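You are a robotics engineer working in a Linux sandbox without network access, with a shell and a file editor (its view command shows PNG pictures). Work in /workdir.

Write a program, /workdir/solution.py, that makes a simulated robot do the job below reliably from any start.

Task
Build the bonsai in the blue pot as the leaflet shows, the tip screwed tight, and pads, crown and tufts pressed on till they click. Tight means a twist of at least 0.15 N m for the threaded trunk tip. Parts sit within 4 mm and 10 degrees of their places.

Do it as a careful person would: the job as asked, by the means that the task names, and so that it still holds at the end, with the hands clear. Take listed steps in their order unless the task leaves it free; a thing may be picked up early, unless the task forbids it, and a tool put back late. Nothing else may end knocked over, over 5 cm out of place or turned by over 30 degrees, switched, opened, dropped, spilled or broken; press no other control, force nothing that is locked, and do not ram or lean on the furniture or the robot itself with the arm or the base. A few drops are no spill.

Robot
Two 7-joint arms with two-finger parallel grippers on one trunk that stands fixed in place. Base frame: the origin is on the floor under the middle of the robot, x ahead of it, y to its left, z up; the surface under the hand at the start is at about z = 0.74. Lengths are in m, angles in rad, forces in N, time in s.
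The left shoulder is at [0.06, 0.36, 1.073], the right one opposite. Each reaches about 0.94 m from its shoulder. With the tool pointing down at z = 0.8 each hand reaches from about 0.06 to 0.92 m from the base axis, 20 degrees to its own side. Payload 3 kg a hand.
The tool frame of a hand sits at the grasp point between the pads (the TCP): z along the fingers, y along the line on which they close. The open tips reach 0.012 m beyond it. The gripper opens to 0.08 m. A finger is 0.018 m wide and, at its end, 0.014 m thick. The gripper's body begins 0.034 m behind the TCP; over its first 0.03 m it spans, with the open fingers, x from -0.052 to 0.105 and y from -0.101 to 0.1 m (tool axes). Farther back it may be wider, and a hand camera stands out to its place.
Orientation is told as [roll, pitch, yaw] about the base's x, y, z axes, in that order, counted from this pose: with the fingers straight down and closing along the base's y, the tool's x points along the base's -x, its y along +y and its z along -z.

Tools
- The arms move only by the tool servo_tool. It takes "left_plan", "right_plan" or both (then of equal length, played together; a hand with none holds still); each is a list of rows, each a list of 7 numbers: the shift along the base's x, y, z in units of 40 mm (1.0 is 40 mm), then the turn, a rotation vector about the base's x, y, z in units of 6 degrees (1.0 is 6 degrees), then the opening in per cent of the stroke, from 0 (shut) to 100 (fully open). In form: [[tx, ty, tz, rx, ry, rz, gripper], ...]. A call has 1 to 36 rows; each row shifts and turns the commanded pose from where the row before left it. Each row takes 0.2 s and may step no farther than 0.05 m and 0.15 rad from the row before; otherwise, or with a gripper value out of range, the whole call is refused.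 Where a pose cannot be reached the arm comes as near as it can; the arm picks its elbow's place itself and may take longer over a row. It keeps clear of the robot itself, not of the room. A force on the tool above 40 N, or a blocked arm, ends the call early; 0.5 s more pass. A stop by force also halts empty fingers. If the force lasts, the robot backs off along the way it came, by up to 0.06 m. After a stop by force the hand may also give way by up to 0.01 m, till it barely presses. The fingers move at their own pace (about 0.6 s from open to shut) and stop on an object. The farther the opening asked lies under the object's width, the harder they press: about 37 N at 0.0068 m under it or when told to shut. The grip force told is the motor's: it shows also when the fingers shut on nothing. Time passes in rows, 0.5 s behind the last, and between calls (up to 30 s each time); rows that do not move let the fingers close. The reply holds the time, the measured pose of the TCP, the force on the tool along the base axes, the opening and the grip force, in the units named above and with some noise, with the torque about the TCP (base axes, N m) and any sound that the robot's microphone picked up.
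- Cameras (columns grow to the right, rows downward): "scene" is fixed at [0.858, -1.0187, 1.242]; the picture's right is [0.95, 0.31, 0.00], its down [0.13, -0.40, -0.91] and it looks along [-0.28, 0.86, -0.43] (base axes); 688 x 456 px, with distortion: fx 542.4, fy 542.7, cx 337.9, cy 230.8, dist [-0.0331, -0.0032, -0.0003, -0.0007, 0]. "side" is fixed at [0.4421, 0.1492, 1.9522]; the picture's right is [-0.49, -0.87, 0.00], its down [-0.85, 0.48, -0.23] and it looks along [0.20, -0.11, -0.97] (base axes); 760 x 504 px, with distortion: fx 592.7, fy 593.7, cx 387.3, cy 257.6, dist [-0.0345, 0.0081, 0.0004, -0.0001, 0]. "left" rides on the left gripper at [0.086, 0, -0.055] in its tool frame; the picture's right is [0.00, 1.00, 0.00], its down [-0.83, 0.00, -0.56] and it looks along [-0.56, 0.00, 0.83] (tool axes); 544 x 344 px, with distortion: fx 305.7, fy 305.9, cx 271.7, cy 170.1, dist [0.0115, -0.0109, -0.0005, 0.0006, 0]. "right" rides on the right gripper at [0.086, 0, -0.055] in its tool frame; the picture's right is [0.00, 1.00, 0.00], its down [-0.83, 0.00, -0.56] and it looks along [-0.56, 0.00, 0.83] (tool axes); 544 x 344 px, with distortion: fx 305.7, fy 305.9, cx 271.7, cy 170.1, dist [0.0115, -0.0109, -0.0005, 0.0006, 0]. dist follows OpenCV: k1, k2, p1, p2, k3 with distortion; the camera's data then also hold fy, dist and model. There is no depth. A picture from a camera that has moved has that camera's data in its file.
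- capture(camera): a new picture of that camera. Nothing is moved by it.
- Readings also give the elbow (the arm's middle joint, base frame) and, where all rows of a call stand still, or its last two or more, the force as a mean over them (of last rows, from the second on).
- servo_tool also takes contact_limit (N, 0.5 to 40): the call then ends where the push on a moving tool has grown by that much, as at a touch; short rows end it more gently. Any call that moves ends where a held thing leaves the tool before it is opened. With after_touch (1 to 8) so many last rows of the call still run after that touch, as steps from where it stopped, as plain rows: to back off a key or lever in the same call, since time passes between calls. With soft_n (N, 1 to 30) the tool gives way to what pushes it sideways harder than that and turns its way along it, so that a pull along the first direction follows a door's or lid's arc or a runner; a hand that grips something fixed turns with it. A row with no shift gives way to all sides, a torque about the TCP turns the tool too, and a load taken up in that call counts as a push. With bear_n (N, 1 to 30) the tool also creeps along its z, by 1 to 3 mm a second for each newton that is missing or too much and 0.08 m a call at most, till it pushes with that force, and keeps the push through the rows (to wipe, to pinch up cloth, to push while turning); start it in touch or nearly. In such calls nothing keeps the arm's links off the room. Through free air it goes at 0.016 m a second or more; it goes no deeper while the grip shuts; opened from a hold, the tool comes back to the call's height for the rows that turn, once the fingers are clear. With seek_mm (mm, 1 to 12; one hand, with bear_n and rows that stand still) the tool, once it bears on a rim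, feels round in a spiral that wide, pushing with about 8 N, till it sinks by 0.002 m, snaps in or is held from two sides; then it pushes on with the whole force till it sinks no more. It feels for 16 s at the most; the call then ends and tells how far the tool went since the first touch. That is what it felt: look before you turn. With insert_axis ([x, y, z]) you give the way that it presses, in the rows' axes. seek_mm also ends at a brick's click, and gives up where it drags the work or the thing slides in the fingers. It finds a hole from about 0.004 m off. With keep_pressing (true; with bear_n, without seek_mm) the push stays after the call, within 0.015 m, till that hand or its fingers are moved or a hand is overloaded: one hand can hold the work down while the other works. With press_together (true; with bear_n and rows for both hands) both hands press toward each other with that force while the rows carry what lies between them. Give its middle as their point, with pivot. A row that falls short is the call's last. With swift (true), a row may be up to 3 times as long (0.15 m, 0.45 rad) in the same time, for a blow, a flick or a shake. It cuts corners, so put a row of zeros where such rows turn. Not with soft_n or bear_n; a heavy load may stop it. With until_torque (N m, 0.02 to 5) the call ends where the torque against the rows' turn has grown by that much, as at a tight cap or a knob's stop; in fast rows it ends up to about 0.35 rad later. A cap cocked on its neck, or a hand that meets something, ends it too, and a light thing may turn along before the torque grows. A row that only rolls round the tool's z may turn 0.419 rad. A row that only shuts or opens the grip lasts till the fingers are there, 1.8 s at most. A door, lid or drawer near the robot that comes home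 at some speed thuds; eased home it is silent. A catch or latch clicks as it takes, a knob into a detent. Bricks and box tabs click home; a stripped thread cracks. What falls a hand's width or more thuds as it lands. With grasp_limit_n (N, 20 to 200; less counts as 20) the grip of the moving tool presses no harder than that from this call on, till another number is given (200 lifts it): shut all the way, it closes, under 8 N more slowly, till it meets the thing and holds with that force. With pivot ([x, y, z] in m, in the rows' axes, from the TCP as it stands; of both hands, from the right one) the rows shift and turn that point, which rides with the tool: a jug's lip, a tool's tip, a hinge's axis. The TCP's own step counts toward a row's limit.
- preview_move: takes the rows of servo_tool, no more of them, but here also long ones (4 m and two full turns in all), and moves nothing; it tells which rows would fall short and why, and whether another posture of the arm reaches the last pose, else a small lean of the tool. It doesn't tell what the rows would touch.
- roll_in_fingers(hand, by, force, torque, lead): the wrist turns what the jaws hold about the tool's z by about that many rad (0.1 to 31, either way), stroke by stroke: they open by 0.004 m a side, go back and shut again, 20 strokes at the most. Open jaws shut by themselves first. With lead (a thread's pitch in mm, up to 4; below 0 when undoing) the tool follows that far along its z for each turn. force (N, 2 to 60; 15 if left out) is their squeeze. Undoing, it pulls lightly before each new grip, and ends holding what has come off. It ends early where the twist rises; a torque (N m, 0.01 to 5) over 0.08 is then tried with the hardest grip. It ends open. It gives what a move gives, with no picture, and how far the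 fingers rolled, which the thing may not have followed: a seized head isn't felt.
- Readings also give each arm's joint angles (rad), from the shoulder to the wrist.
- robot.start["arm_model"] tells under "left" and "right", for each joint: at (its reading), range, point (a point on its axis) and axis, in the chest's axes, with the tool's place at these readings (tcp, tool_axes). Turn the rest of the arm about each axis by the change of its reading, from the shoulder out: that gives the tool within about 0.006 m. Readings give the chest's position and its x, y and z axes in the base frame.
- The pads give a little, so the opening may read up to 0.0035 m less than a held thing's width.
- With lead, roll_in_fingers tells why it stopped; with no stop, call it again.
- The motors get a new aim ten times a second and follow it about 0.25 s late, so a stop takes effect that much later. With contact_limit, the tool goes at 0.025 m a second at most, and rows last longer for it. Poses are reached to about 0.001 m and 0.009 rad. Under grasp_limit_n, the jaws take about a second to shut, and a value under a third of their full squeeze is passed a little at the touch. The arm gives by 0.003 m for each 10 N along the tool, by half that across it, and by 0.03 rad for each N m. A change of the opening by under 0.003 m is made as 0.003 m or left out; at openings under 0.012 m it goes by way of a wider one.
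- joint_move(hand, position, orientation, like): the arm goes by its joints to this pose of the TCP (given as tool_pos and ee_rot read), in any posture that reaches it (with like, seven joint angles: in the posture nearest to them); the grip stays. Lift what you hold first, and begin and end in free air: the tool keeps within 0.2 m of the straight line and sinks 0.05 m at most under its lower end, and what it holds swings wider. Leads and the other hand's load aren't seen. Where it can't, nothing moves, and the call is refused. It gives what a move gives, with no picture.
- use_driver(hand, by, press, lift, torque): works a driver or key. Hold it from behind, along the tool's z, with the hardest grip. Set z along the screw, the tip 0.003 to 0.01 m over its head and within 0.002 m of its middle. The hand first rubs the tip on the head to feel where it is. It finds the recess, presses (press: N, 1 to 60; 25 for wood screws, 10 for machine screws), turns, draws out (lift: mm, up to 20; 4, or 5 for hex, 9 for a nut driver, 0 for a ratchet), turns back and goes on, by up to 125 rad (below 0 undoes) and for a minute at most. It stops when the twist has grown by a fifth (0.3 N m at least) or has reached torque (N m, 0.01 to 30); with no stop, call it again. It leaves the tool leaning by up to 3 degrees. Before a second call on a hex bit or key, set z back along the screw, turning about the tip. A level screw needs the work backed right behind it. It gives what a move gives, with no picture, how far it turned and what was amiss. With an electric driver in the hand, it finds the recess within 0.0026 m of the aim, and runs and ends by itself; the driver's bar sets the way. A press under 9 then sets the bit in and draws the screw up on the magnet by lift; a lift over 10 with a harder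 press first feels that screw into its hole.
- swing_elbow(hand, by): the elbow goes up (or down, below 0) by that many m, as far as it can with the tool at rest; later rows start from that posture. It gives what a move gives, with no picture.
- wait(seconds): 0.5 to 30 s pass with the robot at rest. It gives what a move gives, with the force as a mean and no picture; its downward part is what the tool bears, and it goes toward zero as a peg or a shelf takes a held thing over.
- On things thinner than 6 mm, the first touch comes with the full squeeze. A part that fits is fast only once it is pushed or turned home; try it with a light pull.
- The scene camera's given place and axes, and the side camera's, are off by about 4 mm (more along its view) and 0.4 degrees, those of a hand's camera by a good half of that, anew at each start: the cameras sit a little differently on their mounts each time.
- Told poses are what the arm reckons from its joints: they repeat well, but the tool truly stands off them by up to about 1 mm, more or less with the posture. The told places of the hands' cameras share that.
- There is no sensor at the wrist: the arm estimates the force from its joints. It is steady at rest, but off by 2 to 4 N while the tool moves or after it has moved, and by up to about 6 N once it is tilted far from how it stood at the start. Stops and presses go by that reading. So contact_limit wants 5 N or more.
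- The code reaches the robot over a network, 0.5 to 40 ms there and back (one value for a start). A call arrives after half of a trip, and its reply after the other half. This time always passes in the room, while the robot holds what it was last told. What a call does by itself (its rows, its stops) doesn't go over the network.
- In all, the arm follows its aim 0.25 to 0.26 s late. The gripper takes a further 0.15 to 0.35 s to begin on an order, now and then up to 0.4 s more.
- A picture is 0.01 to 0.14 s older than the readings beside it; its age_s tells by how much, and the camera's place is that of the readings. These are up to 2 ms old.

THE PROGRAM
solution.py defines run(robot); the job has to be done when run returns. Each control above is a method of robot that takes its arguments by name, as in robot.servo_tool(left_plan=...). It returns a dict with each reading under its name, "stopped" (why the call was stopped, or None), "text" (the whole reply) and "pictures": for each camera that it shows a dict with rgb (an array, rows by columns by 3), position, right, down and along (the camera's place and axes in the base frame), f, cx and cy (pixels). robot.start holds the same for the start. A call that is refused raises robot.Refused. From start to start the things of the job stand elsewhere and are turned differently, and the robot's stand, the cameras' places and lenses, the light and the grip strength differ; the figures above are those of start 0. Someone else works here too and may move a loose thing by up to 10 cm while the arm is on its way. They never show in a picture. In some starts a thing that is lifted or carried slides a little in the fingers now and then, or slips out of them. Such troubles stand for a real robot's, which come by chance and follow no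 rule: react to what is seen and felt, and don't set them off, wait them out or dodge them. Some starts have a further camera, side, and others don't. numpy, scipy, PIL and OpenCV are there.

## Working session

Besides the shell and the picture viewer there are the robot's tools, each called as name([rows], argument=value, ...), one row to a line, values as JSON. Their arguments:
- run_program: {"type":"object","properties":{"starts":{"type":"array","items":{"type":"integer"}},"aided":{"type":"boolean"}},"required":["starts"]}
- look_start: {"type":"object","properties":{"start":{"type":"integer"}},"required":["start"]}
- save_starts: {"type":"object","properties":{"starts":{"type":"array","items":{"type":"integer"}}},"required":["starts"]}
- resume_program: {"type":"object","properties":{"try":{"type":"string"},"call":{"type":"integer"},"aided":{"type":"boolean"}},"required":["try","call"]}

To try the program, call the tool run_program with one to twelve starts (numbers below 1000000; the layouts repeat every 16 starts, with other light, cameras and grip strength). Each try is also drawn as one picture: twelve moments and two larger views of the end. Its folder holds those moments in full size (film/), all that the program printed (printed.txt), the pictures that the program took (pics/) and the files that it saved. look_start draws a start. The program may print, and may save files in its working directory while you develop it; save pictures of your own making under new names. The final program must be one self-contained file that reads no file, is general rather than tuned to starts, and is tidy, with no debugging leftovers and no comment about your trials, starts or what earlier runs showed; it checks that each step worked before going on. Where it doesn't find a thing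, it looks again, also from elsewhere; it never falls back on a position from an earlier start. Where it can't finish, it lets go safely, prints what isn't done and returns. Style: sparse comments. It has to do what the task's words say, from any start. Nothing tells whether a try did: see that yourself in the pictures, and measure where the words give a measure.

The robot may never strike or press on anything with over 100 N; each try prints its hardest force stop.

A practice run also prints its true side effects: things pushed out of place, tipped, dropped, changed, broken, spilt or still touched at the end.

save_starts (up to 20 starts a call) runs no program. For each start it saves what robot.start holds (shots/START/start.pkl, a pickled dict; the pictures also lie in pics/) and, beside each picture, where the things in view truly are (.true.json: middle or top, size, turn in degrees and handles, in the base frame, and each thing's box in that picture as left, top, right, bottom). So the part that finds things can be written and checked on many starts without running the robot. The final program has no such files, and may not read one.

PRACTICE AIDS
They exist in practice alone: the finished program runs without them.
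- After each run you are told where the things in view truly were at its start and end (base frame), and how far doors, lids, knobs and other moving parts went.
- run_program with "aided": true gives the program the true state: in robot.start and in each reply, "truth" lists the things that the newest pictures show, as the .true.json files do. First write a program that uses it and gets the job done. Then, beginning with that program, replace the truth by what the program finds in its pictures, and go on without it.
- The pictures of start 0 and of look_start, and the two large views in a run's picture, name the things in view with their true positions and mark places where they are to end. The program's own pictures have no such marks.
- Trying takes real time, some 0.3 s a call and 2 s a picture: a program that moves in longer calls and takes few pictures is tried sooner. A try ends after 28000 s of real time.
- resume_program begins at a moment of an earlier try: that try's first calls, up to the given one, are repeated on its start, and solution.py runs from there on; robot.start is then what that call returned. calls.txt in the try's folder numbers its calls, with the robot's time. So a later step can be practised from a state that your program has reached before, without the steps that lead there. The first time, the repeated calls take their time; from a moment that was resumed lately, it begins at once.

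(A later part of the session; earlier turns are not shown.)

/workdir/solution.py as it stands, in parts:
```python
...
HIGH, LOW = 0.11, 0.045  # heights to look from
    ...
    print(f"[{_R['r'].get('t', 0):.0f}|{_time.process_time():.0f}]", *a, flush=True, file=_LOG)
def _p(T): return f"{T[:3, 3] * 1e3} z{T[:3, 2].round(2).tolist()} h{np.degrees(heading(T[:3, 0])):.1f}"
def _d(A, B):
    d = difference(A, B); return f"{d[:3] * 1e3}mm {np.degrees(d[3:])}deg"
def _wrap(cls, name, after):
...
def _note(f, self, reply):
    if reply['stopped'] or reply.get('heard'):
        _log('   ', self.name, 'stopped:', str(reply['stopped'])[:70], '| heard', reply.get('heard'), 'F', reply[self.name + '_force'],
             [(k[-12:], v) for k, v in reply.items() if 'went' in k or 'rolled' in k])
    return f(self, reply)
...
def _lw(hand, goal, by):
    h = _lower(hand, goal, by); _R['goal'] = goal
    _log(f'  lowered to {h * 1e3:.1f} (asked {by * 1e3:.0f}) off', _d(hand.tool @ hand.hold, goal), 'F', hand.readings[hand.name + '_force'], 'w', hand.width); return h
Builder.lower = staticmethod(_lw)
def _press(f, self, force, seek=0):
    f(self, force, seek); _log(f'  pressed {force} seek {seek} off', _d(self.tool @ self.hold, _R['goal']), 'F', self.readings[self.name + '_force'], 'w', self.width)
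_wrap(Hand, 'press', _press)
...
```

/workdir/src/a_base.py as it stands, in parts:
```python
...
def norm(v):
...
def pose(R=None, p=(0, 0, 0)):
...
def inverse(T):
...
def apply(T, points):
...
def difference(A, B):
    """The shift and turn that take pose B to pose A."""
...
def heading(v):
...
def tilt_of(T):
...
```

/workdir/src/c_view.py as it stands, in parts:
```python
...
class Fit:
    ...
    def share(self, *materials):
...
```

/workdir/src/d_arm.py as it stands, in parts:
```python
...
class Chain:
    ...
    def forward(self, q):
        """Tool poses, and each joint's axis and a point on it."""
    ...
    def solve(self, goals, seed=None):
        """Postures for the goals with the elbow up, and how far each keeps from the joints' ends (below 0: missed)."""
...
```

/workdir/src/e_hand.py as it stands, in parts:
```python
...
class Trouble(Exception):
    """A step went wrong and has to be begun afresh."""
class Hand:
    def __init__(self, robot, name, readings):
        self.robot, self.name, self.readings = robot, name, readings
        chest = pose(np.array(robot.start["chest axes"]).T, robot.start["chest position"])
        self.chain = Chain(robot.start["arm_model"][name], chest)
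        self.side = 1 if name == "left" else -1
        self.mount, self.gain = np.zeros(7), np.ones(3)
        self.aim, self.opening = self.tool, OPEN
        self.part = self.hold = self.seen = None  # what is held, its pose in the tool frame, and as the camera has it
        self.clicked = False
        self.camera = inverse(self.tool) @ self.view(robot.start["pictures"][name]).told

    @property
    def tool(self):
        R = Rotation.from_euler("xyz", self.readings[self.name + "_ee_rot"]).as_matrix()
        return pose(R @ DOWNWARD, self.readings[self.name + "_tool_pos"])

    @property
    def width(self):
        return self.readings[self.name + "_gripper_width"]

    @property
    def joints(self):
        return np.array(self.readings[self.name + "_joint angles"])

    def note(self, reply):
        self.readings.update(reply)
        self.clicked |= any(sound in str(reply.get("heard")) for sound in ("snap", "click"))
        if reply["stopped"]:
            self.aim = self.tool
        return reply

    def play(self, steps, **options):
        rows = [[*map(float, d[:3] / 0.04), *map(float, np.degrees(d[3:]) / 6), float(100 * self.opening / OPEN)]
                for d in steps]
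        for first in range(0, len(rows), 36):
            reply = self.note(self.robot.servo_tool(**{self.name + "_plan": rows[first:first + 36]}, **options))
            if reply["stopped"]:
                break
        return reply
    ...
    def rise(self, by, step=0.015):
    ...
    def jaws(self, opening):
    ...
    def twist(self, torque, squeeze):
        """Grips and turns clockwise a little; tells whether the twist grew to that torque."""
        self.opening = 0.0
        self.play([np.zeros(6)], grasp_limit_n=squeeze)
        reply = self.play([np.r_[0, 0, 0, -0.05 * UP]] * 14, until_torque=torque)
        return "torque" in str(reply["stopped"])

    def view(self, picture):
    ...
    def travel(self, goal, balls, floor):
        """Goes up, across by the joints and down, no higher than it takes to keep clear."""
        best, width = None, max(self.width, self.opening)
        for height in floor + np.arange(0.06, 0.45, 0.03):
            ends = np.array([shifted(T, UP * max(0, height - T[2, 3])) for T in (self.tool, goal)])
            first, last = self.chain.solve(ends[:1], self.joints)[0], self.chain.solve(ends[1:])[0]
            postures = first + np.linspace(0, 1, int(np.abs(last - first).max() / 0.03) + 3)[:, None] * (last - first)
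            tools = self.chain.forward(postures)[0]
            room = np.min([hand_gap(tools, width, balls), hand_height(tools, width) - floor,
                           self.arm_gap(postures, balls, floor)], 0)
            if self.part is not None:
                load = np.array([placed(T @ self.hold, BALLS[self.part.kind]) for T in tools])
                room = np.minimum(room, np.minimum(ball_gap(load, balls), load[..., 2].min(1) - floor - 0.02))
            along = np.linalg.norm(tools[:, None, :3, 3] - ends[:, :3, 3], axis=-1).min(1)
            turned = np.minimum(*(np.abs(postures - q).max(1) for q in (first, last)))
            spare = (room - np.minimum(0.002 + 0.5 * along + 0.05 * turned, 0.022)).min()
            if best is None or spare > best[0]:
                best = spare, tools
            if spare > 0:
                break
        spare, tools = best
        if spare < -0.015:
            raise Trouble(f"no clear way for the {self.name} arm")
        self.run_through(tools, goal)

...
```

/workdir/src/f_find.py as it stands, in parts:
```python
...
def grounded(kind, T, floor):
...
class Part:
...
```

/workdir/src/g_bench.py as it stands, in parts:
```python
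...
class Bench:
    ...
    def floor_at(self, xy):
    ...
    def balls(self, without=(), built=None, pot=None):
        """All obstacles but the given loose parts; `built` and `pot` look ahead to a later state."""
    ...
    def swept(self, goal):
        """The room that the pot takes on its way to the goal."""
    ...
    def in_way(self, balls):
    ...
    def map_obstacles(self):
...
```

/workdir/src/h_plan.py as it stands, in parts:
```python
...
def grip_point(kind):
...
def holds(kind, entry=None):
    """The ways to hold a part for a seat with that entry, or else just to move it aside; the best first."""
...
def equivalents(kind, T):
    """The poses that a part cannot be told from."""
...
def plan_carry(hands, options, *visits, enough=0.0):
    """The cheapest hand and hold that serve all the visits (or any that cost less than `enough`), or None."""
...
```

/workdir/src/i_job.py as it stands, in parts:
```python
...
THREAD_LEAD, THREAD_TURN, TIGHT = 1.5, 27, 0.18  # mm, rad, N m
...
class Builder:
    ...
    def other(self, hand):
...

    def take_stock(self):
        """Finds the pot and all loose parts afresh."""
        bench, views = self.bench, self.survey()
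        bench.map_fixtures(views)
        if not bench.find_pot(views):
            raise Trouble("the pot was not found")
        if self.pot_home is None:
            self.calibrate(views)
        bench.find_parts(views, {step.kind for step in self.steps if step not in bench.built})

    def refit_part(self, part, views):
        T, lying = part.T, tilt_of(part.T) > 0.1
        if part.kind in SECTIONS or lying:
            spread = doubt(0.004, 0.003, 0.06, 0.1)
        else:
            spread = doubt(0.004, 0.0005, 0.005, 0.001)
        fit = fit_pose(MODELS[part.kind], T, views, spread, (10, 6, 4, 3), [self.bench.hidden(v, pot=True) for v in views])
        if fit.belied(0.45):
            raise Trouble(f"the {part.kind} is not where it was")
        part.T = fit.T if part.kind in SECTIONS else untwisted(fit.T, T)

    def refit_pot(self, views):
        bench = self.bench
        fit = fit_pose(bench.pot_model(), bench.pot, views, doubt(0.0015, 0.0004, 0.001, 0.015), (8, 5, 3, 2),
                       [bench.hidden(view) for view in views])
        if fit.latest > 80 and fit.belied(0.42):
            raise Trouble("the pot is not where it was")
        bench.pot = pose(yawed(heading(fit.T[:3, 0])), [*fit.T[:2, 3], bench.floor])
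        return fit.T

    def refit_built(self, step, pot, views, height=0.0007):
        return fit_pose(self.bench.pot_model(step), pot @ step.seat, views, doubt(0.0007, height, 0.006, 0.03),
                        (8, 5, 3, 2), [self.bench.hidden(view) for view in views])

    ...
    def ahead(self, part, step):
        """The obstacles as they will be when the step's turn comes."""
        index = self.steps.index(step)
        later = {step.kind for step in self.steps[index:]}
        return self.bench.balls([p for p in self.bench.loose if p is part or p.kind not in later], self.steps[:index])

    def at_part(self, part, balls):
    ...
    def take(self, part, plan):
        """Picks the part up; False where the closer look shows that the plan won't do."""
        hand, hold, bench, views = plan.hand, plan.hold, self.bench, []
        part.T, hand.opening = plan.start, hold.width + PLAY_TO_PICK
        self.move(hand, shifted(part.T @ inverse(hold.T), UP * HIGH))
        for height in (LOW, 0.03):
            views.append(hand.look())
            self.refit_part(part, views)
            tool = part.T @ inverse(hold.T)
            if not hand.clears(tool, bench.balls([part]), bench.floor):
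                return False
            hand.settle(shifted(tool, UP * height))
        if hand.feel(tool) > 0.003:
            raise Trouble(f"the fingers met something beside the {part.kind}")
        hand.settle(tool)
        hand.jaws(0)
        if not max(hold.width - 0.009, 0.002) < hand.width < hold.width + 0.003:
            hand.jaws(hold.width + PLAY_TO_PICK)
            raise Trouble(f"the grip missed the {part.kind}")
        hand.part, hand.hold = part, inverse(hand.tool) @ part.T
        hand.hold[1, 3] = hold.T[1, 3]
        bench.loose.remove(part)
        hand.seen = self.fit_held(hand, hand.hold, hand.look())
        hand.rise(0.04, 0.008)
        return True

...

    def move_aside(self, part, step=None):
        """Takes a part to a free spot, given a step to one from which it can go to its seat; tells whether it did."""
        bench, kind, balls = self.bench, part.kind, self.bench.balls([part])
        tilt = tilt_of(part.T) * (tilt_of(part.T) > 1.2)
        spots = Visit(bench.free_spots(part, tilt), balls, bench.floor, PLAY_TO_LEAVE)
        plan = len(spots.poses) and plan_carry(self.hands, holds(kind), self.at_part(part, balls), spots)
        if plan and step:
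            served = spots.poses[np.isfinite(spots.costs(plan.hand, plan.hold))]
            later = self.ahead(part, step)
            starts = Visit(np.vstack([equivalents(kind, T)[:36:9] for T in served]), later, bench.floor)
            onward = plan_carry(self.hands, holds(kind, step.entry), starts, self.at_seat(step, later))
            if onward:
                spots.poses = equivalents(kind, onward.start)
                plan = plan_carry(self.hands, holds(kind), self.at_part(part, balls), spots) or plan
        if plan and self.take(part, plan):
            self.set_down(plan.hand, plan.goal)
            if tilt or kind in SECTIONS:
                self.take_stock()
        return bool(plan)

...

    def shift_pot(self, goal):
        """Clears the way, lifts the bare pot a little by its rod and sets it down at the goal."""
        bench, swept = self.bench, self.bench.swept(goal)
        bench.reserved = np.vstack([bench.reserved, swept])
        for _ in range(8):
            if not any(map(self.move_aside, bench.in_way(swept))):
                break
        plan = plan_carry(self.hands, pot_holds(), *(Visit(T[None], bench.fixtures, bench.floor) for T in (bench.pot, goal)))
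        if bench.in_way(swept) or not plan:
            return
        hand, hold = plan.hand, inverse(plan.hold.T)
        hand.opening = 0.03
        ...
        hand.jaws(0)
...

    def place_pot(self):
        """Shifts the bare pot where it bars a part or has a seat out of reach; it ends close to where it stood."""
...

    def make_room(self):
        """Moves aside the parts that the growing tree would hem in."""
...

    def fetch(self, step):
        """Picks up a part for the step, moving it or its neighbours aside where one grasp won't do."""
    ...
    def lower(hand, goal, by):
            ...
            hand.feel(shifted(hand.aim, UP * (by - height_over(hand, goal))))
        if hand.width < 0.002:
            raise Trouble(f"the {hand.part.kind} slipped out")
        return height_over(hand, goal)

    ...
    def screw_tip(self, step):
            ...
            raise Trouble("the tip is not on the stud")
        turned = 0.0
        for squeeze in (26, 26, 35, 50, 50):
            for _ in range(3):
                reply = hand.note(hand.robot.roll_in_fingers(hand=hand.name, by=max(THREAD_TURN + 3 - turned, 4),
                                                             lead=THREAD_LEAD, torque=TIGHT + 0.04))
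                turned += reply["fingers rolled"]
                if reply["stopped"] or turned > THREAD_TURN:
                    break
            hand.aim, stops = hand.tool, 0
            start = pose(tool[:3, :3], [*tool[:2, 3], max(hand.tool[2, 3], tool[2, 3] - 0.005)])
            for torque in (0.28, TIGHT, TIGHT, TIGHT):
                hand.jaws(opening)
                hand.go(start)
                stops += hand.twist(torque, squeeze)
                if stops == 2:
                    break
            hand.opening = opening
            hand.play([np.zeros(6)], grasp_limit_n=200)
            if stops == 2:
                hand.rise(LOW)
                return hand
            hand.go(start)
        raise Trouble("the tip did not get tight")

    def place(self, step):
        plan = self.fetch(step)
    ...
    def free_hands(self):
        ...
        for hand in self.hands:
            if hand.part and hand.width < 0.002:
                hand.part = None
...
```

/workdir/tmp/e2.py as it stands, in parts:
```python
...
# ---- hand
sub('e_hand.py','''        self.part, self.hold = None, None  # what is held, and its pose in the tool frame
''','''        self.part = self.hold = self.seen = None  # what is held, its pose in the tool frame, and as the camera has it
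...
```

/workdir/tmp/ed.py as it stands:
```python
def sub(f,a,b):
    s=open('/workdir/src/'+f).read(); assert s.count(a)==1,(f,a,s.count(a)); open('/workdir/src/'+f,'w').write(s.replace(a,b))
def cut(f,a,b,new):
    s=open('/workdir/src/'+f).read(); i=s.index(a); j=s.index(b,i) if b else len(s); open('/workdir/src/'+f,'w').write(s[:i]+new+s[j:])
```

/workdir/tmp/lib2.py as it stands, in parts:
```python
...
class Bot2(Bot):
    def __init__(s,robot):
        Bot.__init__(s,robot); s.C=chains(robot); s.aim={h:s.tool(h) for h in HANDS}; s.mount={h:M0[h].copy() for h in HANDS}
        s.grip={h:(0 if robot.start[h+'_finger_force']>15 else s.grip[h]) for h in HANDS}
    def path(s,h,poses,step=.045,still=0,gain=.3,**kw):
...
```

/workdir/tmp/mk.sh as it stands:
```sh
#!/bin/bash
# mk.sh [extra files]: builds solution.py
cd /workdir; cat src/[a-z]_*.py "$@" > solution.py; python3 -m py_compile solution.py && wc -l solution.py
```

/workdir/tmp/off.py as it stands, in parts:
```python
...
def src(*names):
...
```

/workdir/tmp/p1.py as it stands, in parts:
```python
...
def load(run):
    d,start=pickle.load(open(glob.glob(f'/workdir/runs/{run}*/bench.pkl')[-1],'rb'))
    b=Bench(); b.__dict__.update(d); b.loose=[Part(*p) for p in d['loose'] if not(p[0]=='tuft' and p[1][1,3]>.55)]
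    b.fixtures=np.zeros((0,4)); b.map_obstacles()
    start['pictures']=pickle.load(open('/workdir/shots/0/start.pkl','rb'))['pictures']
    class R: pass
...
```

```bash
cd /workdir/tmp && cat > e3.py <<'EOF'
from ed import *
sub('i_job.py','''            if onward:
                spots.poses = equivalents(kind, onward.start)
                plan = plan_carry(self.hands, holds(kind), self.at_part(part, balls), spots) or plan
''','''            if onward:
                spots.poses = equivalents(kind, onward.start)
                plan = plan_carry(self.hands, holds(kind), self.at_part(part, balls), spots) or plan
            elif norm(plan.goal[:2, 3] - part.T[:2, 3]) < 0.12:
                return False
''')
sub('i_job.py','''        index = self.steps.index(step)
        later = {step.kind for step in self.steps[index:]}
        return self.bench.balls([p for p in self.bench.loose if p is part or p.kind not in later], self.steps[:index])
''','''        bench, index = self.bench, self.steps.index(step)
        gone = {step.kind for step in self.steps[len(bench.built):index]} - {step.kind for step in self.steps[index:]}
        return bench.balls([part] + [other for other in bench.loose if other.kind in gone], self.steps[:index])
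''')
sub('e_hand.py','''        self.clicked = False
        self.camera''','''        self.gripped, self.clicked = 0.0, False
        self.camera''')
sub('e_hand.py','''    def note(self, reply):''','''    @property
    def lost(self):
        return self.part is not None and self.width < max(self.gripped - 0.009, 0.002)

    def note(self, reply):''')
sub('e_hand.py','''        return "torque" in str(reply["stopped"])
''','''        self.aim = self.tool
        return "torque" in str(reply["stopped"])

    def turn_wrist(self, angle):
        """Turns the last joint to that reading."""
        by, axis = angle - self.joints[6], self.chain.forward(self.joints[None])[1][0, 6]
        rows = int(abs(by) / 0.14) + 1
        self.play([np.r_[0, 0, 0, axis * by / rows]] * rows)
        self.aim = self.tool
''')
sub('i_job.py','''        hand.part, hand.hold = part, inverse(hand.tool) @ part.T
''','''        hand.part, hand.hold, hand.gripped = part, inverse(hand.tool) @ part.T, hand.width
''')
sub('i_job.py','''        if hand.width < 0.002:
            raise''','''        if hand.lost:
            raise''')
sub('i_job.py','if hand.part and hand.width < 0.002:','if hand.lost:')
cut('i_job.py','        turned = 0.0\n','    def place(self','''        turned = 0.0
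        for squeeze in (26, 26, 35, 50, 50):
            for _ in range(3):
                reply = hand.note(hand.robot.roll_in_fingers(hand=hand.name, by=max(THREAD_TURN + 3 - turned, 8),
                                                             lead=THREAD_LEAD, torque=TIGHT + 0.04))
                turned += reply["fingers rolled"]
                if reply["stopped"] or turned > THREAD_TURN:
                    break
            stops = 0
            for torque in (TIGHT + 0.1, TIGHT, TIGHT, TIGHT):
                if stops < 2:
                    hand.jaws(opening)
                    hand.turn_wrist(hand.chain.range[6].mean())
                    stops += hand.twist(torque, squeeze)
            hand.opening = opening
            hand.play([np.zeros(6)], grasp_limit_n=200)
            hand.turn_wrist(hand.chain.range[6].mean())
            if stops == 2:
                hand.rise(LOW)
                return hand
        raise Trouble("the tip did not get tight")

''')
EOF
python3 e3.py; cat > dev.py <<'EOF'


# ================================================================ DEV
import time as _time, pickle as _pickle
np.set_printoptions(precision=1, suppress=True, linewidth=200)
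_R = {'calls': 0, 'states': {}}
_LOG = open("log.txt", "w")
def _log(*a):
    print(f"[{_R['r'].get('t', 0):.0f}|{_time.process_time():.0f}|c{_R['calls']}]", *a, flush=True, file=_LOG)
def _p(T): return f"{T[:3, 3] * 1e3} z{T[:3, 2].round(2).tolist()} h{np.degrees(heading(T[:3, 0])):.1f}"
def _d(A, B):
    d = difference(A, B); return f"{d[:3] * 1e3}mm {np.degrees(d[3:])}deg"
def _wrap(cls, name, after):
    f = getattr(cls, name)
    def g(self, *a, **k):
        return after(f, self, *a, **k)
    setattr(cls, name, g)
class _Count:
    def __init__(s, r): s.r = r; s.start = r.start; s.Refused = r.Refused
    def __getattr__(s, k):
        f = getattr(s.r, k)
        def g(**a):
            _R['calls'] += 1
            return f(**a)
        return g
def _init(f, self, robot):
    f(self, _Count(robot)); _R['r'] = self.hands[0].readings; _R['b'] = self; _R['n'] = 0
_wrap(Builder, '__init__', _init)
def _note(f, self, reply):
    st = str(reply['stopped'])
    if (reply['stopped'] and 'changed by as' not in st) or reply.get('heard') or 'fingers rolled' in reply:
        _log('   ', self.name, 'stopped:', st[:150], '| heard', reply.get('heard'), 'F', reply[self.name + '_force'], 'w', reply[self.name + '_gripper_width'], 'z', reply[self.name + '_tool_pos'][2],
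             [(k[-12:], v) for k, v in reply.items() if 'went' in k or 'rolled' in k])
    return f(self, reply)
_wrap(Hand, 'note', _note)
def _look(f, self):
    pic = self.robot.capture(camera=self.name)["pictures"][self.name]
    v = self.view(pic); _R['n'] += 1; v.n = _R['n']
    _R.setdefault('views', {})[v.n] = (self.name, {k: x for k, x in pic.items() if k != 'rgb'}, self.mount.copy(), self.gain.copy(), v.tool, v.width, v.load)
    return v
_wrap(Hand, 'look', _look)
_fit = fit_pose
def fit_pose(model, start, views, *a, **k):
    fit = _fit(model, start, views, *a, **k)
    if _R.get('tag'):
        _log('  ', _R['tag'], [v.n for v in views], _d(fit.T, start), f"share {fit.share():.2f} n{len(fit.seen)} last {fit.seen[-fit.latest:].mean() if fit.latest else 0:.2f} n{fit.latest}")
        _R.setdefault('fits', []).append((_R['tag'], [v.n for v in views], model.points.astype('f4'), model.pieces, start, fit.T))
    return fit
def _tag(name):
    def w(f, self, *a, **k):
        _R['tag'] = name
        try: return f(self, *a, **k)
        finally: _R['tag'] = None
    return w
for _n in ('refit_part', 'refit_pot', 'refit_built'): _wrap(Builder, _n, _tag(_n[6:]))
_fh = Builder.fit_held
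Builder.fit_held = staticmethod(lambda *a: _tag('held')(lambda s, *a: _fh(*a), None, *a))
def _state(self):
    b = self.bench
    return _pickle.dumps((dict(b.__dict__, loose=[(p.kind, p.T) for p in b.loose], built=len(b.built)), self.pot_home,
                          [(h.mount, h.gain, h.aim, h.opening) for h in self.hands]))
def _stock(f, self):
    f(self); b = self.bench
    _log('pot', _p(b.pot), 'mounts', [(h.mount * 1e3) for h in self.hands])
    _log('loose', len(b.loose), [(p.kind, *(p.T[:2, 3] * 1e3).round().astype(int).tolist(), round(np.degrees(tilt_of(p.T)))) for p in b.loose])
    _R['states'][_R['calls']] = _state(self)
    if 'bench' not in _R:
        _R['bench'] = _pickle.dumps((dict(b.__dict__, loose=[(p.kind, p.T) for p in b.loose], built=[]), {k: v for k, v in self.hands[0].robot.start.items() if k != 'pictures'}))
        open('bench.pkl', 'wb').write(_R['bench'])
_wrap(Builder, 'take_stock', _stock)
def _take(f, self, part, p):
    T = p.hold.T
    _log('plan', part.kind, p.hand.name, f"cost {p.cost:.2f} lean {np.degrees(np.arctan2(-T[0, 2], -T[2, 2])):.0f} w {p.hold.width * 1e3:.0f} at {apply(T, grip_point(part.kind)) * 1e3} drop {p.hold.drop * 1e3:.0f}", 'from', _p(p.start @ inverse(T)), 'to', _p(p.goal @ inverse(T)))
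    r = f(self, part, p)
    _log('  took' if r else '  REPLAN', part.kind, 'w', p.hand.width, 'grip', p.hand.readings[p.hand.name + '_finger_force'])
    return r
_wrap(Builder, 'take', _take)
def _say(name, text):
    def w(f, self, *a, **k):
        _log('>>', name, text(self, *a)); return f(self, *a, **k)
    _wrap(Builder, name, w)
_say('move_aside', lambda s, p, *a: (p.kind, p.T[:2, 3] * 1e3))
_say('shift_pot', lambda s, T: _d(T, s.bench.pot))
_say('make_room', lambda s: '')
_say('confirm', lambda *a: '')
_wrap(Hand, 'unwind', lambda f, s: (lambda q: (f(s), np.abs(q - s.joints).max() > .1 and _log('    unwound', s.name, q.round(2).tolist(), s.joints.round(2).tolist())))(s.joints))
_lower = Builder.lower
def _lw(hand, goal, by):
    h = _lower(hand, goal, by); _R['goal'] = goal
    _log(f'  lowered to {h * 1e3:.1f} (asked {by * 1e3:.0f}) off', _d(hand.tool @ hand.hold, goal), 'F', hand.readings[hand.name + '_force'], 'w', hand.width); return h
Builder.lower = staticmethod(_lw)
def _press(f, self, force, seek=0):
    f(self, force, seek); _log(f'  pressed {force} seek {seek} off', _d(self.tool @ self.hold, _R['goal']), 'F', self.readings[self.name + '_force'], 'w', self.width)
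_wrap(Hand, 'press', _press)
def _do(f, self, step):
    _log('==', self.steps.index(step), step.name); _R['states'][_R['calls']] = _state(self); f(self, step)
_wrap(Builder, 'do', _do)
_print = print
def print(*a, **k):
    _print(*a, **k)
    if 'file' not in k: _print('!!!', *a, file=_LOG, flush=True)
def _rt(f, self, tools, goal):
    try: f(self, tools, goal)
    finally:
        q = self.chain.solve(goal[None])[0][0]
        if np.abs(q - self.joints).max() > 0.8 or norm(difference(self.tool, goal)[:3]) > 0.003:
            _log('    travel', self.name, _d(self.tool, goal), 'ik', q.round(2).tolist(), 'real', self.joints.round(2).tolist())
_wrap(Hand, 'run_through', _rt)
_run = run
def _dump(): _pickle.dump({k: _R.get(k) for k in ('views', 'fits', 'states')}, open('dev.pkl', 'wb'))
def run(robot):
    try: _run(robot)
    finally: _dump()
def _resume(robot, folder, call):
    start = _pickle.load(open(f'/workdir/runs/{folder}/bench.pkl', 'rb'))[1]
    start['pictures'] = _pickle.load(open('/workdir/shots/0/start.pkl', 'rb'))['pictures']
    d, home, hs = _pickle.loads(_pickle.load(open(f'/workdir/runs/{folder}/dev.pkl', 'rb'))['states'][call])
    class R:
        def __getattr__(s, k): return getattr(robot, k)
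    r = R(); r.start = start
    B = Builder(r)
    B.hands[0].readings.update(robot.start)
    b = B.bench; b.__dict__.update(d); b.loose = [Part(*p) for p in d['loose']]; b.built = B.steps[:d['built']]; B.pot_home = home
    for h, (m, g, aim, o) in zip(B.hands, hs):
        h.mount[:] = m; h.gain[:] = g; h.aim = aim; h.opening = o; h.camera = pose(np.array([[0, 1, 0], [-.8305, 0, -.557], [-.557, 0, .8305]]).T, [.086, 0, -.055])
    _R['calls'] = call; _R['bench'] = 1
    open('bench.pkl', 'wb').write(open(f'/workdir/runs/{folder}/bench.pkl', 'rb').read())
    return B
EOF
cat > sim.py <<'EOF'
# dry run of the planning logic on recorded benches
from off import *
import time
g=src('a_base','b_models','c_view','d_arm','e_hand','f_find','g_bench','h_plan','i_job'); globals().update(g)
RUNS={0:'019_start0',3:'021_start3',7:'021_start7',15:'023_start63',**{s%16:f'022_start{s}' for s in (49,50,52,53,54,56,57,58,59,60,61,62)}}
def load(run):
    d,start=pickle.load(open(glob.glob(f'/workdir/runs/{run}*/bench.pkl')[-1],'rb'))
    start['pictures']=pickle.load(open('/workdir/shots/0/start.pkl','rb'))['pictures']
    class R: pass
    R.start=start; B=Dry(R); b=B.bench; b.__dict__.update(d); b.loose=[Part(*p) for p in d['loose'] if not(p[0]=='tuft' and p[1][1,3]>.55)]
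    for p in b.loose:
        if p.kind=='tip': p.T=grounded('tip',p.T,b.floor_at(p.T[:2,3]))
    b.map_obstacles(); B.pot_home=b.pot
    return B
class Dry(Builder):
    def take(s,part,plan):
        plan.hand.part=part; plan.hand.hold=plan.hold.T; s.bench.loose.remove(part); s.last=plan; return True
    def set_down(s,hand,goal):
        p=hand.part; s.out.append(f'[{p.kind} {(p.T[:2,3]*1e3).round()}->{(goal[:2,3]*1e3).round()} {s.last.cost:.1f}]'); p.T=goal; s.bench.loose.append(p); hand.part=None
    def take_stock(s): pass
    def shift_pot(s,goal):
        b=s.bench; sw=b.swept(goal); b.reserved=np.vstack([b.reserved,sw])
        for _ in range(8):
            if not any(map(s.move_aside,b.in_way(sw))): break
        if b.in_way(sw): s.out.append('[POT BLOCKED]'); return
        d=difference(goal,b.pot); s.out.append(f'[POT {(d[:2]*1e3).round()} {np.degrees(d[5]):.0f}]'); b.pot=goal
if __name__=='__main__':
  for L in map(int,sys.argv[1:]):
    t=time.time(); B=load(RUNS[L]); B.out=[]
    B.place_pot(); B.out.append(f'({time.time()-t:.0f}s)'); B.make_room(); B.out.append(f'({time.time()-t:.0f}s)')
    for s in B.steps:
        try: p=B.fetch(s); B.out.append(f'{s.kind[:3]}{p.hand.name[0].upper()}{p.cost:.1f}')
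        except Trouble as e: B.out.append(f'FAIL {e}')
        B.bench.built.append(s)
    print(L,f'{time.time()-t:.0f}s',' '.join(B.out),flush=True)
EOF
export OPENBLAS_NUM_THREADS=1; (timeout 560 python3 sim.py 0 13 7 3 5 1 > o1.txt 2>&1 &  timeout 560 python3 sim.py 11 15 8 14 12 4 > o2.txt 2>&1; wait); cat o1.txt o2.txt
```

```text
0 79s [pad [583. -93.]->[ 700. -298.] 0.2] [POT [-35. -20.] -20] [tuft [853. -23.]->[ 520. -208.] 3.0] (11s) (17s) larR0.6 medR0.9 smaL1.4 tufR0.9 tufR0.9 [red [876. 217.]->[550. 527.] 1.2] redL1.6 yelL1.9 bluL1.3 whiR1.3 oraL0.6 tipR2.4 padL2.3 padR0.3 padR0.6 padR0.3 padR0.3 padR0.7 padR0.2 padR0.2 croR0.7
13 82s [POT [-40.   0.] 0] (12s) (19s) larL0.7 medR0.8 smaL1.5 tufR1.1 tufL1.1 redL2.3 yelL1.6 bluL1.3 whiL0.6 oraL0.1 tipL2.2 padL2.0 padL1.2 padR0.7 padR0.6 padR0.3 padR0.3 padR0.7 padR0.3 croR0.3
7 86s (6s) [tip [717. 111.]->[ 488. -248.] 3.2] (25s) larL0.6 medR0.8 smaL1.3 tufL1.1 tufL0.9 redL2.0 yelL1.5 bluL1.7 whiL0.9 oraL0.3 tipR1.4 padL0.6 padR0.5 padL0.6 padR0.3 padR0.3 padR0.3 padR1.0 padR0.2 croL0.6
3 67s (5s) [pad [815. -25.]->[470.  20.] 2.0] (12s) larL0.6 medR2.6 smaR1.6 tufL0.9 tufR0.9 redL1.9 yelL1.4 bluL1.1 whiL0.7 oraL0.8 tipL1.6 padL1.2 padL0.6 padR0.6 padR0.3 padR0.9 [pad [ 880. -323.]->[485. -55.] 0.6] padL0.7 padR0.6 padR0.3 croL0.3
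5 85s (5s) (10s) larR0.6 medR0.9 smaL2.0 tufR0.9 tufR0.9 redR3.0 yelL2.4 bluR1.6 whiL0.9 oraL0.8 tipL2.2 padR0.6 padR0.3 padR0.3 padL0.5 padR0.6 padR0.3 padR0.8 padR0.6 croR0.0
1 104s (4s) (10s) larR0.6 medR2.0 smaR1.4 tufR1.7 tufL1.3 redR2.1 yelR1.9 bluR1.1 whiR2.1 oraL1.1 tipR2.1 padR0.8 padR0.7 padR0.6 padR1.1 padR0.3 padR0.8 padR0.3 padR0.7 croR0.0
11 139s [POT [-40.   0.] 0] (10s) [medium rock [ 723. -174.]->[495. -13.] 0.0] (59s) larL1.1 medL0.8 smaR1.3 tufR1.4 tufL0.9 redL2.0 yelL1.9 bluL1.6 whiL0.5 oraL0.1 tipL1.7 padL0.6 padL0.3 padL1.6 [pad [ 878. -135.]->[510. -43.] 0.9] padL0.5 padR1.8 padR0.9 padR0.3 padR0.8 croR0.5
15 80s (7s) [white [897.  89.]->[435.  85.] 2.6] [pad [775.  72.]->[ 495. -320.] 2.0] (25s) larL0.6 medR0.8 smaL1.4 tufL0.9 tufR0.9 redL1.9 yelL1.4 bluL1.3 whiL0.5 oraL0.3 tipL1.4 padL0.8 padR0.5 padR0.6 padR0.3 padR0.4 padR0.7 padR0.3 padR0.5 croR0.9
8 65s (6s) [orange [712. -42.]->[ 568. -323.] 1.5] (14s) larR0.6 medR1.0 smaR1.3 tufL0.9 tufL1.1 redL1.9 yelL1.4 bluL1.4 whiL1.0 oraR0.1 tipL3.1 padL0.8 padR0.4 padR0.4 padR0.3 padR0.5 padR0.3 padR0.8 padR0.4 croR0.0
14 151s (9s) [small rock [780.  29.]->[435. -60.] 3.0] [pad [ 638. -130.]->[ 465. -135.] 0.3] (86s) larL0.6 medR0.8 smaL1.3 tufR0.9 tufL1.0 redL2.0 yelL1.4 bluL1.5 whiL0.7 oraL0.4 tipL1.4 padL0.8 padR0.5 padR1.0 padR0.3 padR0.3 padR0.7 padR0.6 padR0.2 croR0.0
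12 87s [POT [-40.   0.] 0] (13s) (18s) larR0.6 medR1.3 smaR1.3 tufR0.9 tufL1.4 redL1.7 yelL2.3 bluL2.2 whiL0.9 oraL0.3 tipL1.9 padR0.6 padL0.6 padR1.7 padR1.6 padR0.3 padR0.3 padR0.2 padR0.5 croR0.4
```

```bash
cd /workdir && tmp/mk.sh tmp/dev.py
```

```text
2012 solution.py
```

run_program(starts=[64,67,69,71,75,79])

```text
start 64: the program ran to its end; ended at 1345 s after 709 calls; force stops 0; side effects: none; picture: runs/030_start64/film.png
truly, at the start (base frame, m): glazed pot middle [0.72, -0.035, 0.839], turned -78.0 degrees; large rock middle [0.581, 0.051, 0.76], turned -60.0 degrees; medium rock middle [0.597, -0.028, 0.755], turned 109.0 degrees; small rock middle [0.511, -0.069, 0.753], turned -135.0 degrees; thickest trunk section middle [0.868, 0.169, 0.755], turned 86.0 degrees; thick trunk section middle [0.614, 0.353, 0.768], turned -4.0 degrees; medium trunk section middle [0.601, 0.156, 0.768], turned -91.0 degrees; thin trunk section middle [0.489, 0.243, 0.759], turned 76.0 degrees; thinnest trunk section middle [0.703, 0.189, 0.768], turned 4.0 degrees; blossom tuft middle [0.856, -0.023, 0.75], turned 152.0 degrees; blossom tuft middle [0.581, -0.191, 0.75], turned 3.0 degrees; foliage pad middle [0.683, -0.497, 0.75], turned 6.0 degrees; foliage pad middle [0.539, -0.296, 0.75], turned 144.0 degrees; foliage pad middle [0.563, -0.467, 0.75], turned 43.0 degrees; foliage pad middle [0.583, -0.094, 0.75], turned 0.0 degrees; foliage pad middle [0.788, -0.349, 0.75], turned 141.0 degrees
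truly, at the end (base frame, m): glazed pot middle [0.691, -0.056, 0.839], turned -76.0 degrees; large rock middle [0.675, -0.129, 0.797], turned -161.0 degrees; medium rock middle [0.734, -0.121, 0.792], turned 47.0 degrees; small rock middle [0.639, 0.004, 0.79], turned -148.0 degrees; thickest trunk section middle [0.697, -0.001, 0.817], turned -76.0 degrees; thick trunk section middle [0.721, -0.086, 0.843], turned -76.0 degrees; medium trunk section middle [0.734, -0.036, 0.869], turned -76.0 degrees; thin trunk section middle [0.701, -0.023, 0.895], turned -77.0 degrees; thinnest trunk section middle [0.708, -0.065, 0.921], turned -76.0 degrees; blossom tuft middle [0.644, -0.031, 0.796], turned -126.0 degrees; blossom tuft middle [0.658, -0.089, 0.796], turned -105.0 degrees; foliage pad middle [0.709, -0.097, 0.94], turned -54.0 degrees; foliage pad middle [0.758, -0.12, 0.862], turned 76.0 degrees; foliage pad middle [0.684, 0.008, 0.914], turned 133.0 degrees; foliage pad middle [0.715, 0.048, 0.836], turned -98.0 degrees; foliage pad middle [0.783, -0.053, 0.888], turned -17.0 degrees
medium rock: the medium rock is not where it was
The bonsai is built.

start 67: the program ran to its end; ended at 1175 s after 610 calls; force stops 0; side effects: none; picture: runs/030_start67/film.png
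truly, at the start (base frame, m): glazed pot middle [0.695, 0.02, 0.839], turned -90.0 degrees; large rock middle [0.525, 0.0, 0.76], turned -59.0 degrees; medium rock middle [0.873, -0.017, 0.755], turned 90.0 degrees; small rock middle [0.813, -0.119, 0.753], turned -165.0 degrees; thickest trunk section middle [0.591, 0.277, 0.766], turned 19.0 degrees; thick trunk section middle [0.683, 0.53, 0.755], turned -11.0 degrees; medium trunk section middle [0.484, 0.104, 0.756], turned 102.0 degrees; thin trunk section middle [0.789, 0.277, 0.759], turned 161.0 degrees; thinnest trunk section middle [0.701, 0.175, 0.768], turned -14.0 degrees; blossom tuft middle [0.469, -0.082, 0.75], turned 69.0 degrees; blossom tuft middle [0.576, 0.08, 0.75], turned -85.0 degrees; foliage pad middle [0.504, -0.42, 0.75], turned -44.0 degrees; foliage pad middle [0.501, -0.3, 0.75], turned 81.0 degrees; foliage pad middle [0.629, -0.32, 0.75], turned 78.0 degrees; foliage pad middle [0.685, -0.197, 0.75], turned -66.0 degrees; foliage pad middle [0.816, -0.023, 0.75], turned -178.0 degrees
truly, at the end (base frame, m): glazed pot middle [0.695, 0.02, 0.839], turned -90.0 degrees; large rock middle [0.66, -0.047, 0.797], turned 140.0 degrees; medium rock middle [0.723, -0.054, 0.792], turned 151.0 degrees; small rock middle [0.66, 0.093, 0.79], turned -10.0 degrees; thickest trunk section middle [0.714, 0.073, 0.817], turned -90.0 degrees; thick trunk section middle [0.717, -0.016, 0.843], turned -90.0 degrees; medium trunk section middle [0.742, 0.031, 0.869], turned -88.0 degrees; thin trunk section middle [0.712, 0.05, 0.895], turned -87.0 degrees; thinnest trunk section middle [0.709, 0.008, 0.921], turned -90.0 degrees; blossom tuft middle [0.655, 0.056, 0.796], turned -167.0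 degrees; blossom tuft middle [0.655, -0.004, 0.796], turned 156.0 degrees; foliage pad middle [0.703, -0.024, 0.94], turned -106.0 degrees; foliage pad middle [0.786, 0.004, 0.888], turned -98.0 degrees; foliage pad middle [0.745, -0.058, 0.862], turned 38.0 degrees; foliage pad middle [0.743, 0.116, 0.836], turned -136.0 degrees; foliage pad middle [0.685, 0.132, 0.836], turned 34.0 degrees
tuft: the tuft is not where it was
The bonsai is built.

start 69: the program crashed; ended at 573 s after 293 calls; force stops 0; side effects: pine rock small is still touched; picture: runs/030_start69/film.png
truly, at the start (base frame, m): glazed pot middle [0.663, -0.081, 0.839], turned -171.0 degrees; large rock middle [0.485, -0.114, 0.76], turned -110.0 degrees; medium rock middle [0.553, 0.073, 0.755], turned -115.0 degrees; small rock middle [0.411, -0.298, 0.753], turned 115.0 degrees; thickest trunk section middle [0.454, 0.267, 0.768], turned -176.0 degrees; thick trunk section middle [0.476, 0.41, 0.763], turned -160.0 degrees; medium trunk section middle [0.444, 0.174, 0.768], turned -89.0 degrees; thin trunk section middle [0.704, 0.231, 0.759], turned 109.0 degrees; thinnest trunk section middle [0.6, 0.191, 0.768], turned -105.0 degrees; blossom tuft middle [0.347, 0.046, 0.75], turned 97.0 degrees; blossom tuft middle [0.432, -0.054, 0.75], turned -45.0 degrees; foliage pad middle [0.389, -0.145, 0.75], turned -26.0 degrees; foliage pad middle [0.638, -0.376, 0.75], turned 14.0 degrees; foliage pad middle [0.411, -0.411, 0.75], turned 124.0 degrees; foliage pad middle [0.699, -0.25, 0.75], turned -5.0 degrees; foliage pad middle [0.604, -0.296, 0.75], turned 153.0 degrees
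truly, at the end (base frame, m): glazed pot middle [0.663, -0.081, 0.839], turned -171.0 degrees; large rock middle [0.593, -0.058, 0.797], turned -107.0 degrees; medium rock middle [0.596, -0.12, 0.792], turned -75.0 degrees; small rock middle [0.411, -0.298, 0.993], turned 116.0 degrees; thickest trunk section middle [0.454, 0.267, 0.768], turned -176.0 degrees; thick trunk section middle [0.476, 0.41, 0.763], turned -160.0 degrees; medium trunk section middle [0.444, 0.174, 0.768], turned -89.0 degrees; thin trunk section middle [0.704, 0.231, 0.759], turned 109.0 degrees; thinnest trunk section middle [0.6, 0.191, 0.768], turned -105.0 degrees; blossom tuft middle [0.347, 0.046, 0.75], turned 97.0 degrees; blossom tuft middle [0.432, -0.054, 0.75], turned -45.0 degrees; foliage pad middle [0.389, -0.145, 0.75], turned -26.0 degrees; foliage pad middle [0.638, -0.376, 0.75], turned 14.0 degrees; foliage pad middle [0.411, -0.411, 0.75], turned 124.0 degrees; foliage pad middle [0.699, -0.25, 0.75], turned -5.0 degrees; foliage pad middle [0.604, -0.296, 0.75], turned 153.0 degrees
large rock: the large rock is not where it was
large rock: the large rock did not find its hollow
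small rock: the small rock is not where it was
small rock: no clear way for the left arm
small rock: no clear way for the left arm
Traceback (most recent call last):
  File "solution.py", line 1996, in run
    try: _run(robot)
         ~~~~^^^^^^^
  File "solution.py", line 1884, in run
    Builder(robot).build()
    ~~~~~~~~~~~~~~~~~~~~^^
  File "solution.py", line 1872, in build
    self.free_hands()
    ~~~~~~~~~~~~~~~^^
  File "solution.py", line 1849, in free_hands
    self.set_down(hand, spots[costs.argmin()])
    ~~~~~~~~~~~~~^^^^^^^^^^^^^^^^^^^^^^^^^^^^^
  File "solution.py", line 1601, in set_down
    self.move(hand, shifted(tool, UP * LOW))
    ~~~~~~~~~^^^^^^^^^^^^^^^^^^^^^^^^^^^^^^^
  File "solution.py", line 1421, in move
    hand.travel(goal, np.vstack([self.bench.balls(), self.other(hand).as_balls()]), self.bench.floor)
    ~~~~~~~~~~~^^^^^^^^^^^^^^^^^^^^^^^^^^^^^^^^^^^^^^^^^^^^^^^^^^^^^^^^^^^^^^^^^^^^^^^^^^^^^^^^^^^^^^
  File "solution.py", line 862, in travel
    raise Trouble(f"no clear way for the {self.name} arm")
<run_path>.Trouble: no clear way for the left arm

start 71: the program ran to its end; ended at 812 s after 400 calls; force stops 0; side effects: none; picture: runs/030_start71/film.png
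truly, at the start (base frame, m): glazed pot middle [0.591, 0.015, 0.839], turned -89.0 degrees; large rock middle [0.396, 0.103, 0.76], turned -67.0 degrees; medium rock middle [0.449, 0.036, 0.755], turned -103.0 degrees; small rock middle [0.444, -0.059, 0.753], turned -47.0 degrees; thickest trunk section middle [0.446, 0.329, 0.768], turned -176.0 degrees; thick trunk section middle [0.419, 0.521, 0.759], turned 131.0 degrees; medium trunk section middle [0.415, 0.209, 0.767], turned -94.0 degrees; thin trunk section middle [0.678, 0.39, 0.759], turned 104.0 degrees; thinnest trunk section middle [0.539, 0.241, 0.768], turned 7.0 degrees; blossom tuft middle [0.385, -0.054, 0.75], turned -159.0 degrees; blossom tuft middle [0.754, 0.061, 0.75], turned 133.0 degrees; foliage pad middle [0.382, 0.023, 0.75], turned -76.0 degrees; foliage pad middle [0.411, -0.137, 0.75], turned -92.0 degrees; foliage pad middle [0.585, -0.2, 0.75], turned 57.0 degrees; foliage pad middle [0.748, -0.184, 0.75], turned 63.0 degrees; foliage pad middle [0.395, -0.392, 0.75], turned -96.0 degrees
truly, at the end (base frame, m): glazed pot middle [0.59, 0.016, 0.839], turned -88.0 degrees; large rock middle [0.557, -0.051, 0.797], turned 40.0 degrees; medium rock middle [0.62, -0.057, 0.792], turned -16.0 degrees; small rock middle [0.553, 0.087, 0.79], turned -112.0 degrees; thickest trunk section middle [0.608, 0.069, 0.817], turned -88.0 degrees; thick trunk section middle [0.613, -0.019, 0.843], turned -88.0 degrees; medium trunk section middle [0.636, 0.027, 0.869], turned -87.0 degrees; thin trunk section middle [0.607, 0.046, 0.895], turned -88.0 degrees; thinnest trunk section middle [0.604, 0.004, 0.921], turned -89.0 degrees; blossom tuft middle [0.549, 0.051, 0.796], turned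 -99.0 degrees; blossom tuft middle [0.551, -0.009, 0.796], turned -17.0 degrees; foliage pad middle [0.382, 0.023, 0.75], turned -76.0 degrees; foliage pad middle [0.411, -0.137, 0.75], turned -92.0 degrees; foliage pad middle [0.585, -0.2, 0.75], turned 57.0 degrees; foliage pad middle [0.748, -0.184, 0.75], turned 63.0 degrees; foliage pad middle [0.395, -0.392, 0.75], turned -96.0 degrees
large rock: the fingers met something beside the tip
tip: no grasp takes the tip to its place
tip: no grasp takes the tip to its place
tip: no grasp takes the tip to its place
Not done: tip, pad on the red section, pad on the red section, pad on the yellow section, pad on the yellow section, pad on the blue section, pad on the blue section, pad on the white section, pad on the orange section, crown on the tip

start 75: the program ran to its end; ended at 1242 s after 623 calls; force stops 0; side effects: none; picture: runs/030_start75/film.png
truly, at the start (base frame, m): glazed pot middle [0.764, 0.073, 0.839], turned 11.0 degrees; large rock middle [0.549, 0.048, 0.76], turned -61.0 degrees; medium rock middle [0.725, -0.174, 0.755], turned -105.0 degrees; small rock middle [0.724, -0.113, 0.753], turned 88.0 degrees; thickest trunk section middle [0.563, 0.339, 0.768], turned -177.0 degrees; thick trunk section middle [0.576, 0.519, 0.759], turned 72.0 degrees; medium trunk section middle [0.724, 0.237, 0.765], turned 157.0 degrees; thin trunk section middle [0.784, 0.564, 0.759], turned -171.0 degrees; thinnest trunk section middle [0.818, 0.446, 0.759], turned 30.0 degrees; blossom tuft middle [0.566, 0.127, 0.75], turned -85.0 degrees; blossom tuft middle [0.76, -0.064, 0.75], turned -147.0 degrees; foliage pad middle [0.567, -0.064, 0.75], turned 15.0 degrees; foliage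 pad middle [0.685, -0.291, 0.75], turned -153.0 degrees; foliage pad middle [0.534, -0.386, 0.75], turned -22.0 degrees; foliage pad middle [0.844, -0.282, 0.75], turned -21.0 degrees; foliage pad middle [0.498, -0.143, 0.75], turned -98.0 degrees
truly, at the end (base frame, m): glazed pot middle [0.722, 0.076, 0.839], turned 12.0 degrees; large rock middle [0.792, 0.056, 0.797], turned 97.0 degrees; medium rock middle [0.788, 0.118, 0.792], turned -174.0 degrees; small rock middle [0.659, 0.028, 0.79], turned 76.0 degrees; thickest trunk section middle [0.666, 0.084, 0.817], turned 12.0 degrees; thick trunk section middle [0.752, 0.105, 0.843], turned 12.0 degrees; medium trunk section middle [0.702, 0.12, 0.869], turned 14.0 degrees; thin trunk section middle [0.689, 0.087, 0.895], turned 13.0 degrees; thinnest trunk section middle [0.731, 0.093, 0.921], turned 11.0 degrees; blossom tuft middle [0.695, 0.03, 0.796], turned 145.0 degrees; blossom tuft middle [0.754, 0.042, 0.796], turned -176.0 degrees; foliage pad middle [0.618, 0.104, 0.836], turned 6.0 degrees; foliage pad middle [0.719, 0.169, 0.888], turned -34.0 degrees; foliage pad middle [0.763, 0.092, 0.94], turned -53.0 degrees; foliage pad middle [0.665, 0.151, 0.888], turned 30.0 degrees; foliage pad middle [0.817, 0.09, 0.862], turned -27.0 degrees
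white section: the white is not where it was
The bonsai is built.

start 79: the program ran to its end; ended at 683 s after 353 calls; force stops 0; side effects: none; picture: runs/030_start79/film.png
truly, at the start (base frame, m): glazed pot middle [0.645, 0.02, 0.839], turned -90.0 degrees; large rock middle [0.466, -0.048, 0.76], turned -95.0 degrees; medium rock middle [0.478, -0.109, 0.755], turned 139.0 degrees; small rock middle [0.545, 0.113, 0.753], turned -102.0 degrees; thickest trunk section middle [0.475, 0.285, 0.767], turned -152.0 degrees; thick trunk section middle [0.615, 0.377, 0.764], turned -106.0 degrees; medium trunk section middle [0.451, 0.161, 0.76], turned -83.0 degrees; thin trunk section middle [0.891, 0.11, 0.759], turned -69.0 degrees; thinnest trunk section middle [0.63, 0.2, 0.768], turned -25.0 degrees; blossom tuft middle [0.521, 0.039, 0.75], turned -14.0 degrees; blossom tuft middle [0.551, -0.211, 0.75], turned -55.0 degrees; foliage pad middle [0.778, -0.3, 0.75], turned -176.0 degrees; foliage pad middle [0.638, -0.218, 0.75], turned -175.0 degrees; foliage pad middle [0.596, -0.308, 0.75], turned -149.0 degrees; foliage pad middle [0.778, 0.073, 0.75], turned 83.0 degrees; foliage pad middle [0.553, -0.455, 0.75], turned -149.0 degrees
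truly, at the end (base frame, m): glazed pot middle [0.604, 0.0, 0.839], turned -110.0 degrees; large rock middle [0.549, -0.051, 0.797], turned 134.0 degrees; medium rock middle [0.606, -0.079, 0.792], turned -160.0 degrees; small rock middle [0.595, 0.08, 0.79], turned -146.0 degrees; thickest trunk section middle [0.64, 0.043, 0.817], turned -110.0 degrees; thick trunk section middle [0.612, -0.041, 0.843], turned -110.0 degrees; medium trunk section middle [0.651, -0.007, 0.869], turned -110.0 degrees; thin trunk section middle [0.909, 0.062, 0.759], turned -69.0 degrees; thinnest trunk section middle [0.634, 0.2, 0.768], turned -24.0 degrees; blossom tuft middle [0.558, -0.009, 0.796], turned 46.0 degrees; blossom tuft middle [0.579, 0.048, 0.796], turned 4.0 degrees; foliage pad middle [0.778, -0.3, 0.75], turned -176.0 degrees; foliage pad middle [0.638, -0.218, 0.75], turned -175.0 degrees; foliage pad middle [0.596, -0.308, 0.75], turned -149.0 degrees; foliage pad middle [0.778, 0.073, 0.75], turned 83.0 degrees; foliage pad middle [0.553, -0.455, 0.75], turned -149.0 degrees
large rock: the white is not where it was
white section: no grasp takes the white to its place
white section: no grasp takes the white to its place
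white section: no grasp takes the white to its place
Not done: white section, orange section, tip, pad on the red section, pad on the red section, pad on the yellow section, pad on the yellow section, pad on the blue section, pad on the blue section, pad on the white section, pad on the orange section, crown on the tip
```

```bash
cd /workdir/runs; for d in 030*; do echo "## $d $(tail -1 $d/log.txt | cut -c1-100)"; grep -h '!!!' $d/log.txt | cut -c1-150; done
```

```text
## 030_start64 !!! The bonsai is built.
!!! medium rock: the medium rock is not where it was
!!! The bonsai is built.
## 030_start67 !!! The bonsai is built.
!!! tuft: the tuft is not where it was
!!! The bonsai is built.
## 030_start69 !!! small rock: no clear way for the left arm
!!! large rock: the large rock is not where it was
!!! large rock: the large rock did not find its hollow
!!! small rock: the small rock is not where it was
!!! small rock: no clear way for the left arm
!!! small rock: no clear way for the left arm
## 030_start71 !!! Not done: tip, pad on the red section, pad on the red section, pad on the yellow section, pad on
!!! large rock: the fingers met something beside the tip
!!! tip: no grasp takes the tip to its place
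!!! tip: no grasp takes the tip to its place
!!! tip: no grasp takes the tip to its place
!!! Not done: tip, pad on the red section, pad on the red section, pad on the yellow section, pad on the yellow section, pad on the blue section, pad 
## 030_start75 !!! The bonsai is built.
!!! white section: the white is not where it was
!!! The bonsai is built.
## 030_start79 !!! Not done: white section, orange section, tip, pad on the red section, pad on the red section, pa
!!! large rock: the white is not where it was
!!! white section: no grasp takes the white to its place
!!! white section: no grasp takes the white to its place
!!! white section: no grasp takes the white to its place
!!! Not done: white section, orange section, tip, pad on the red section, pad on the red section, pad on the yellow section, pad on the yellow section
```

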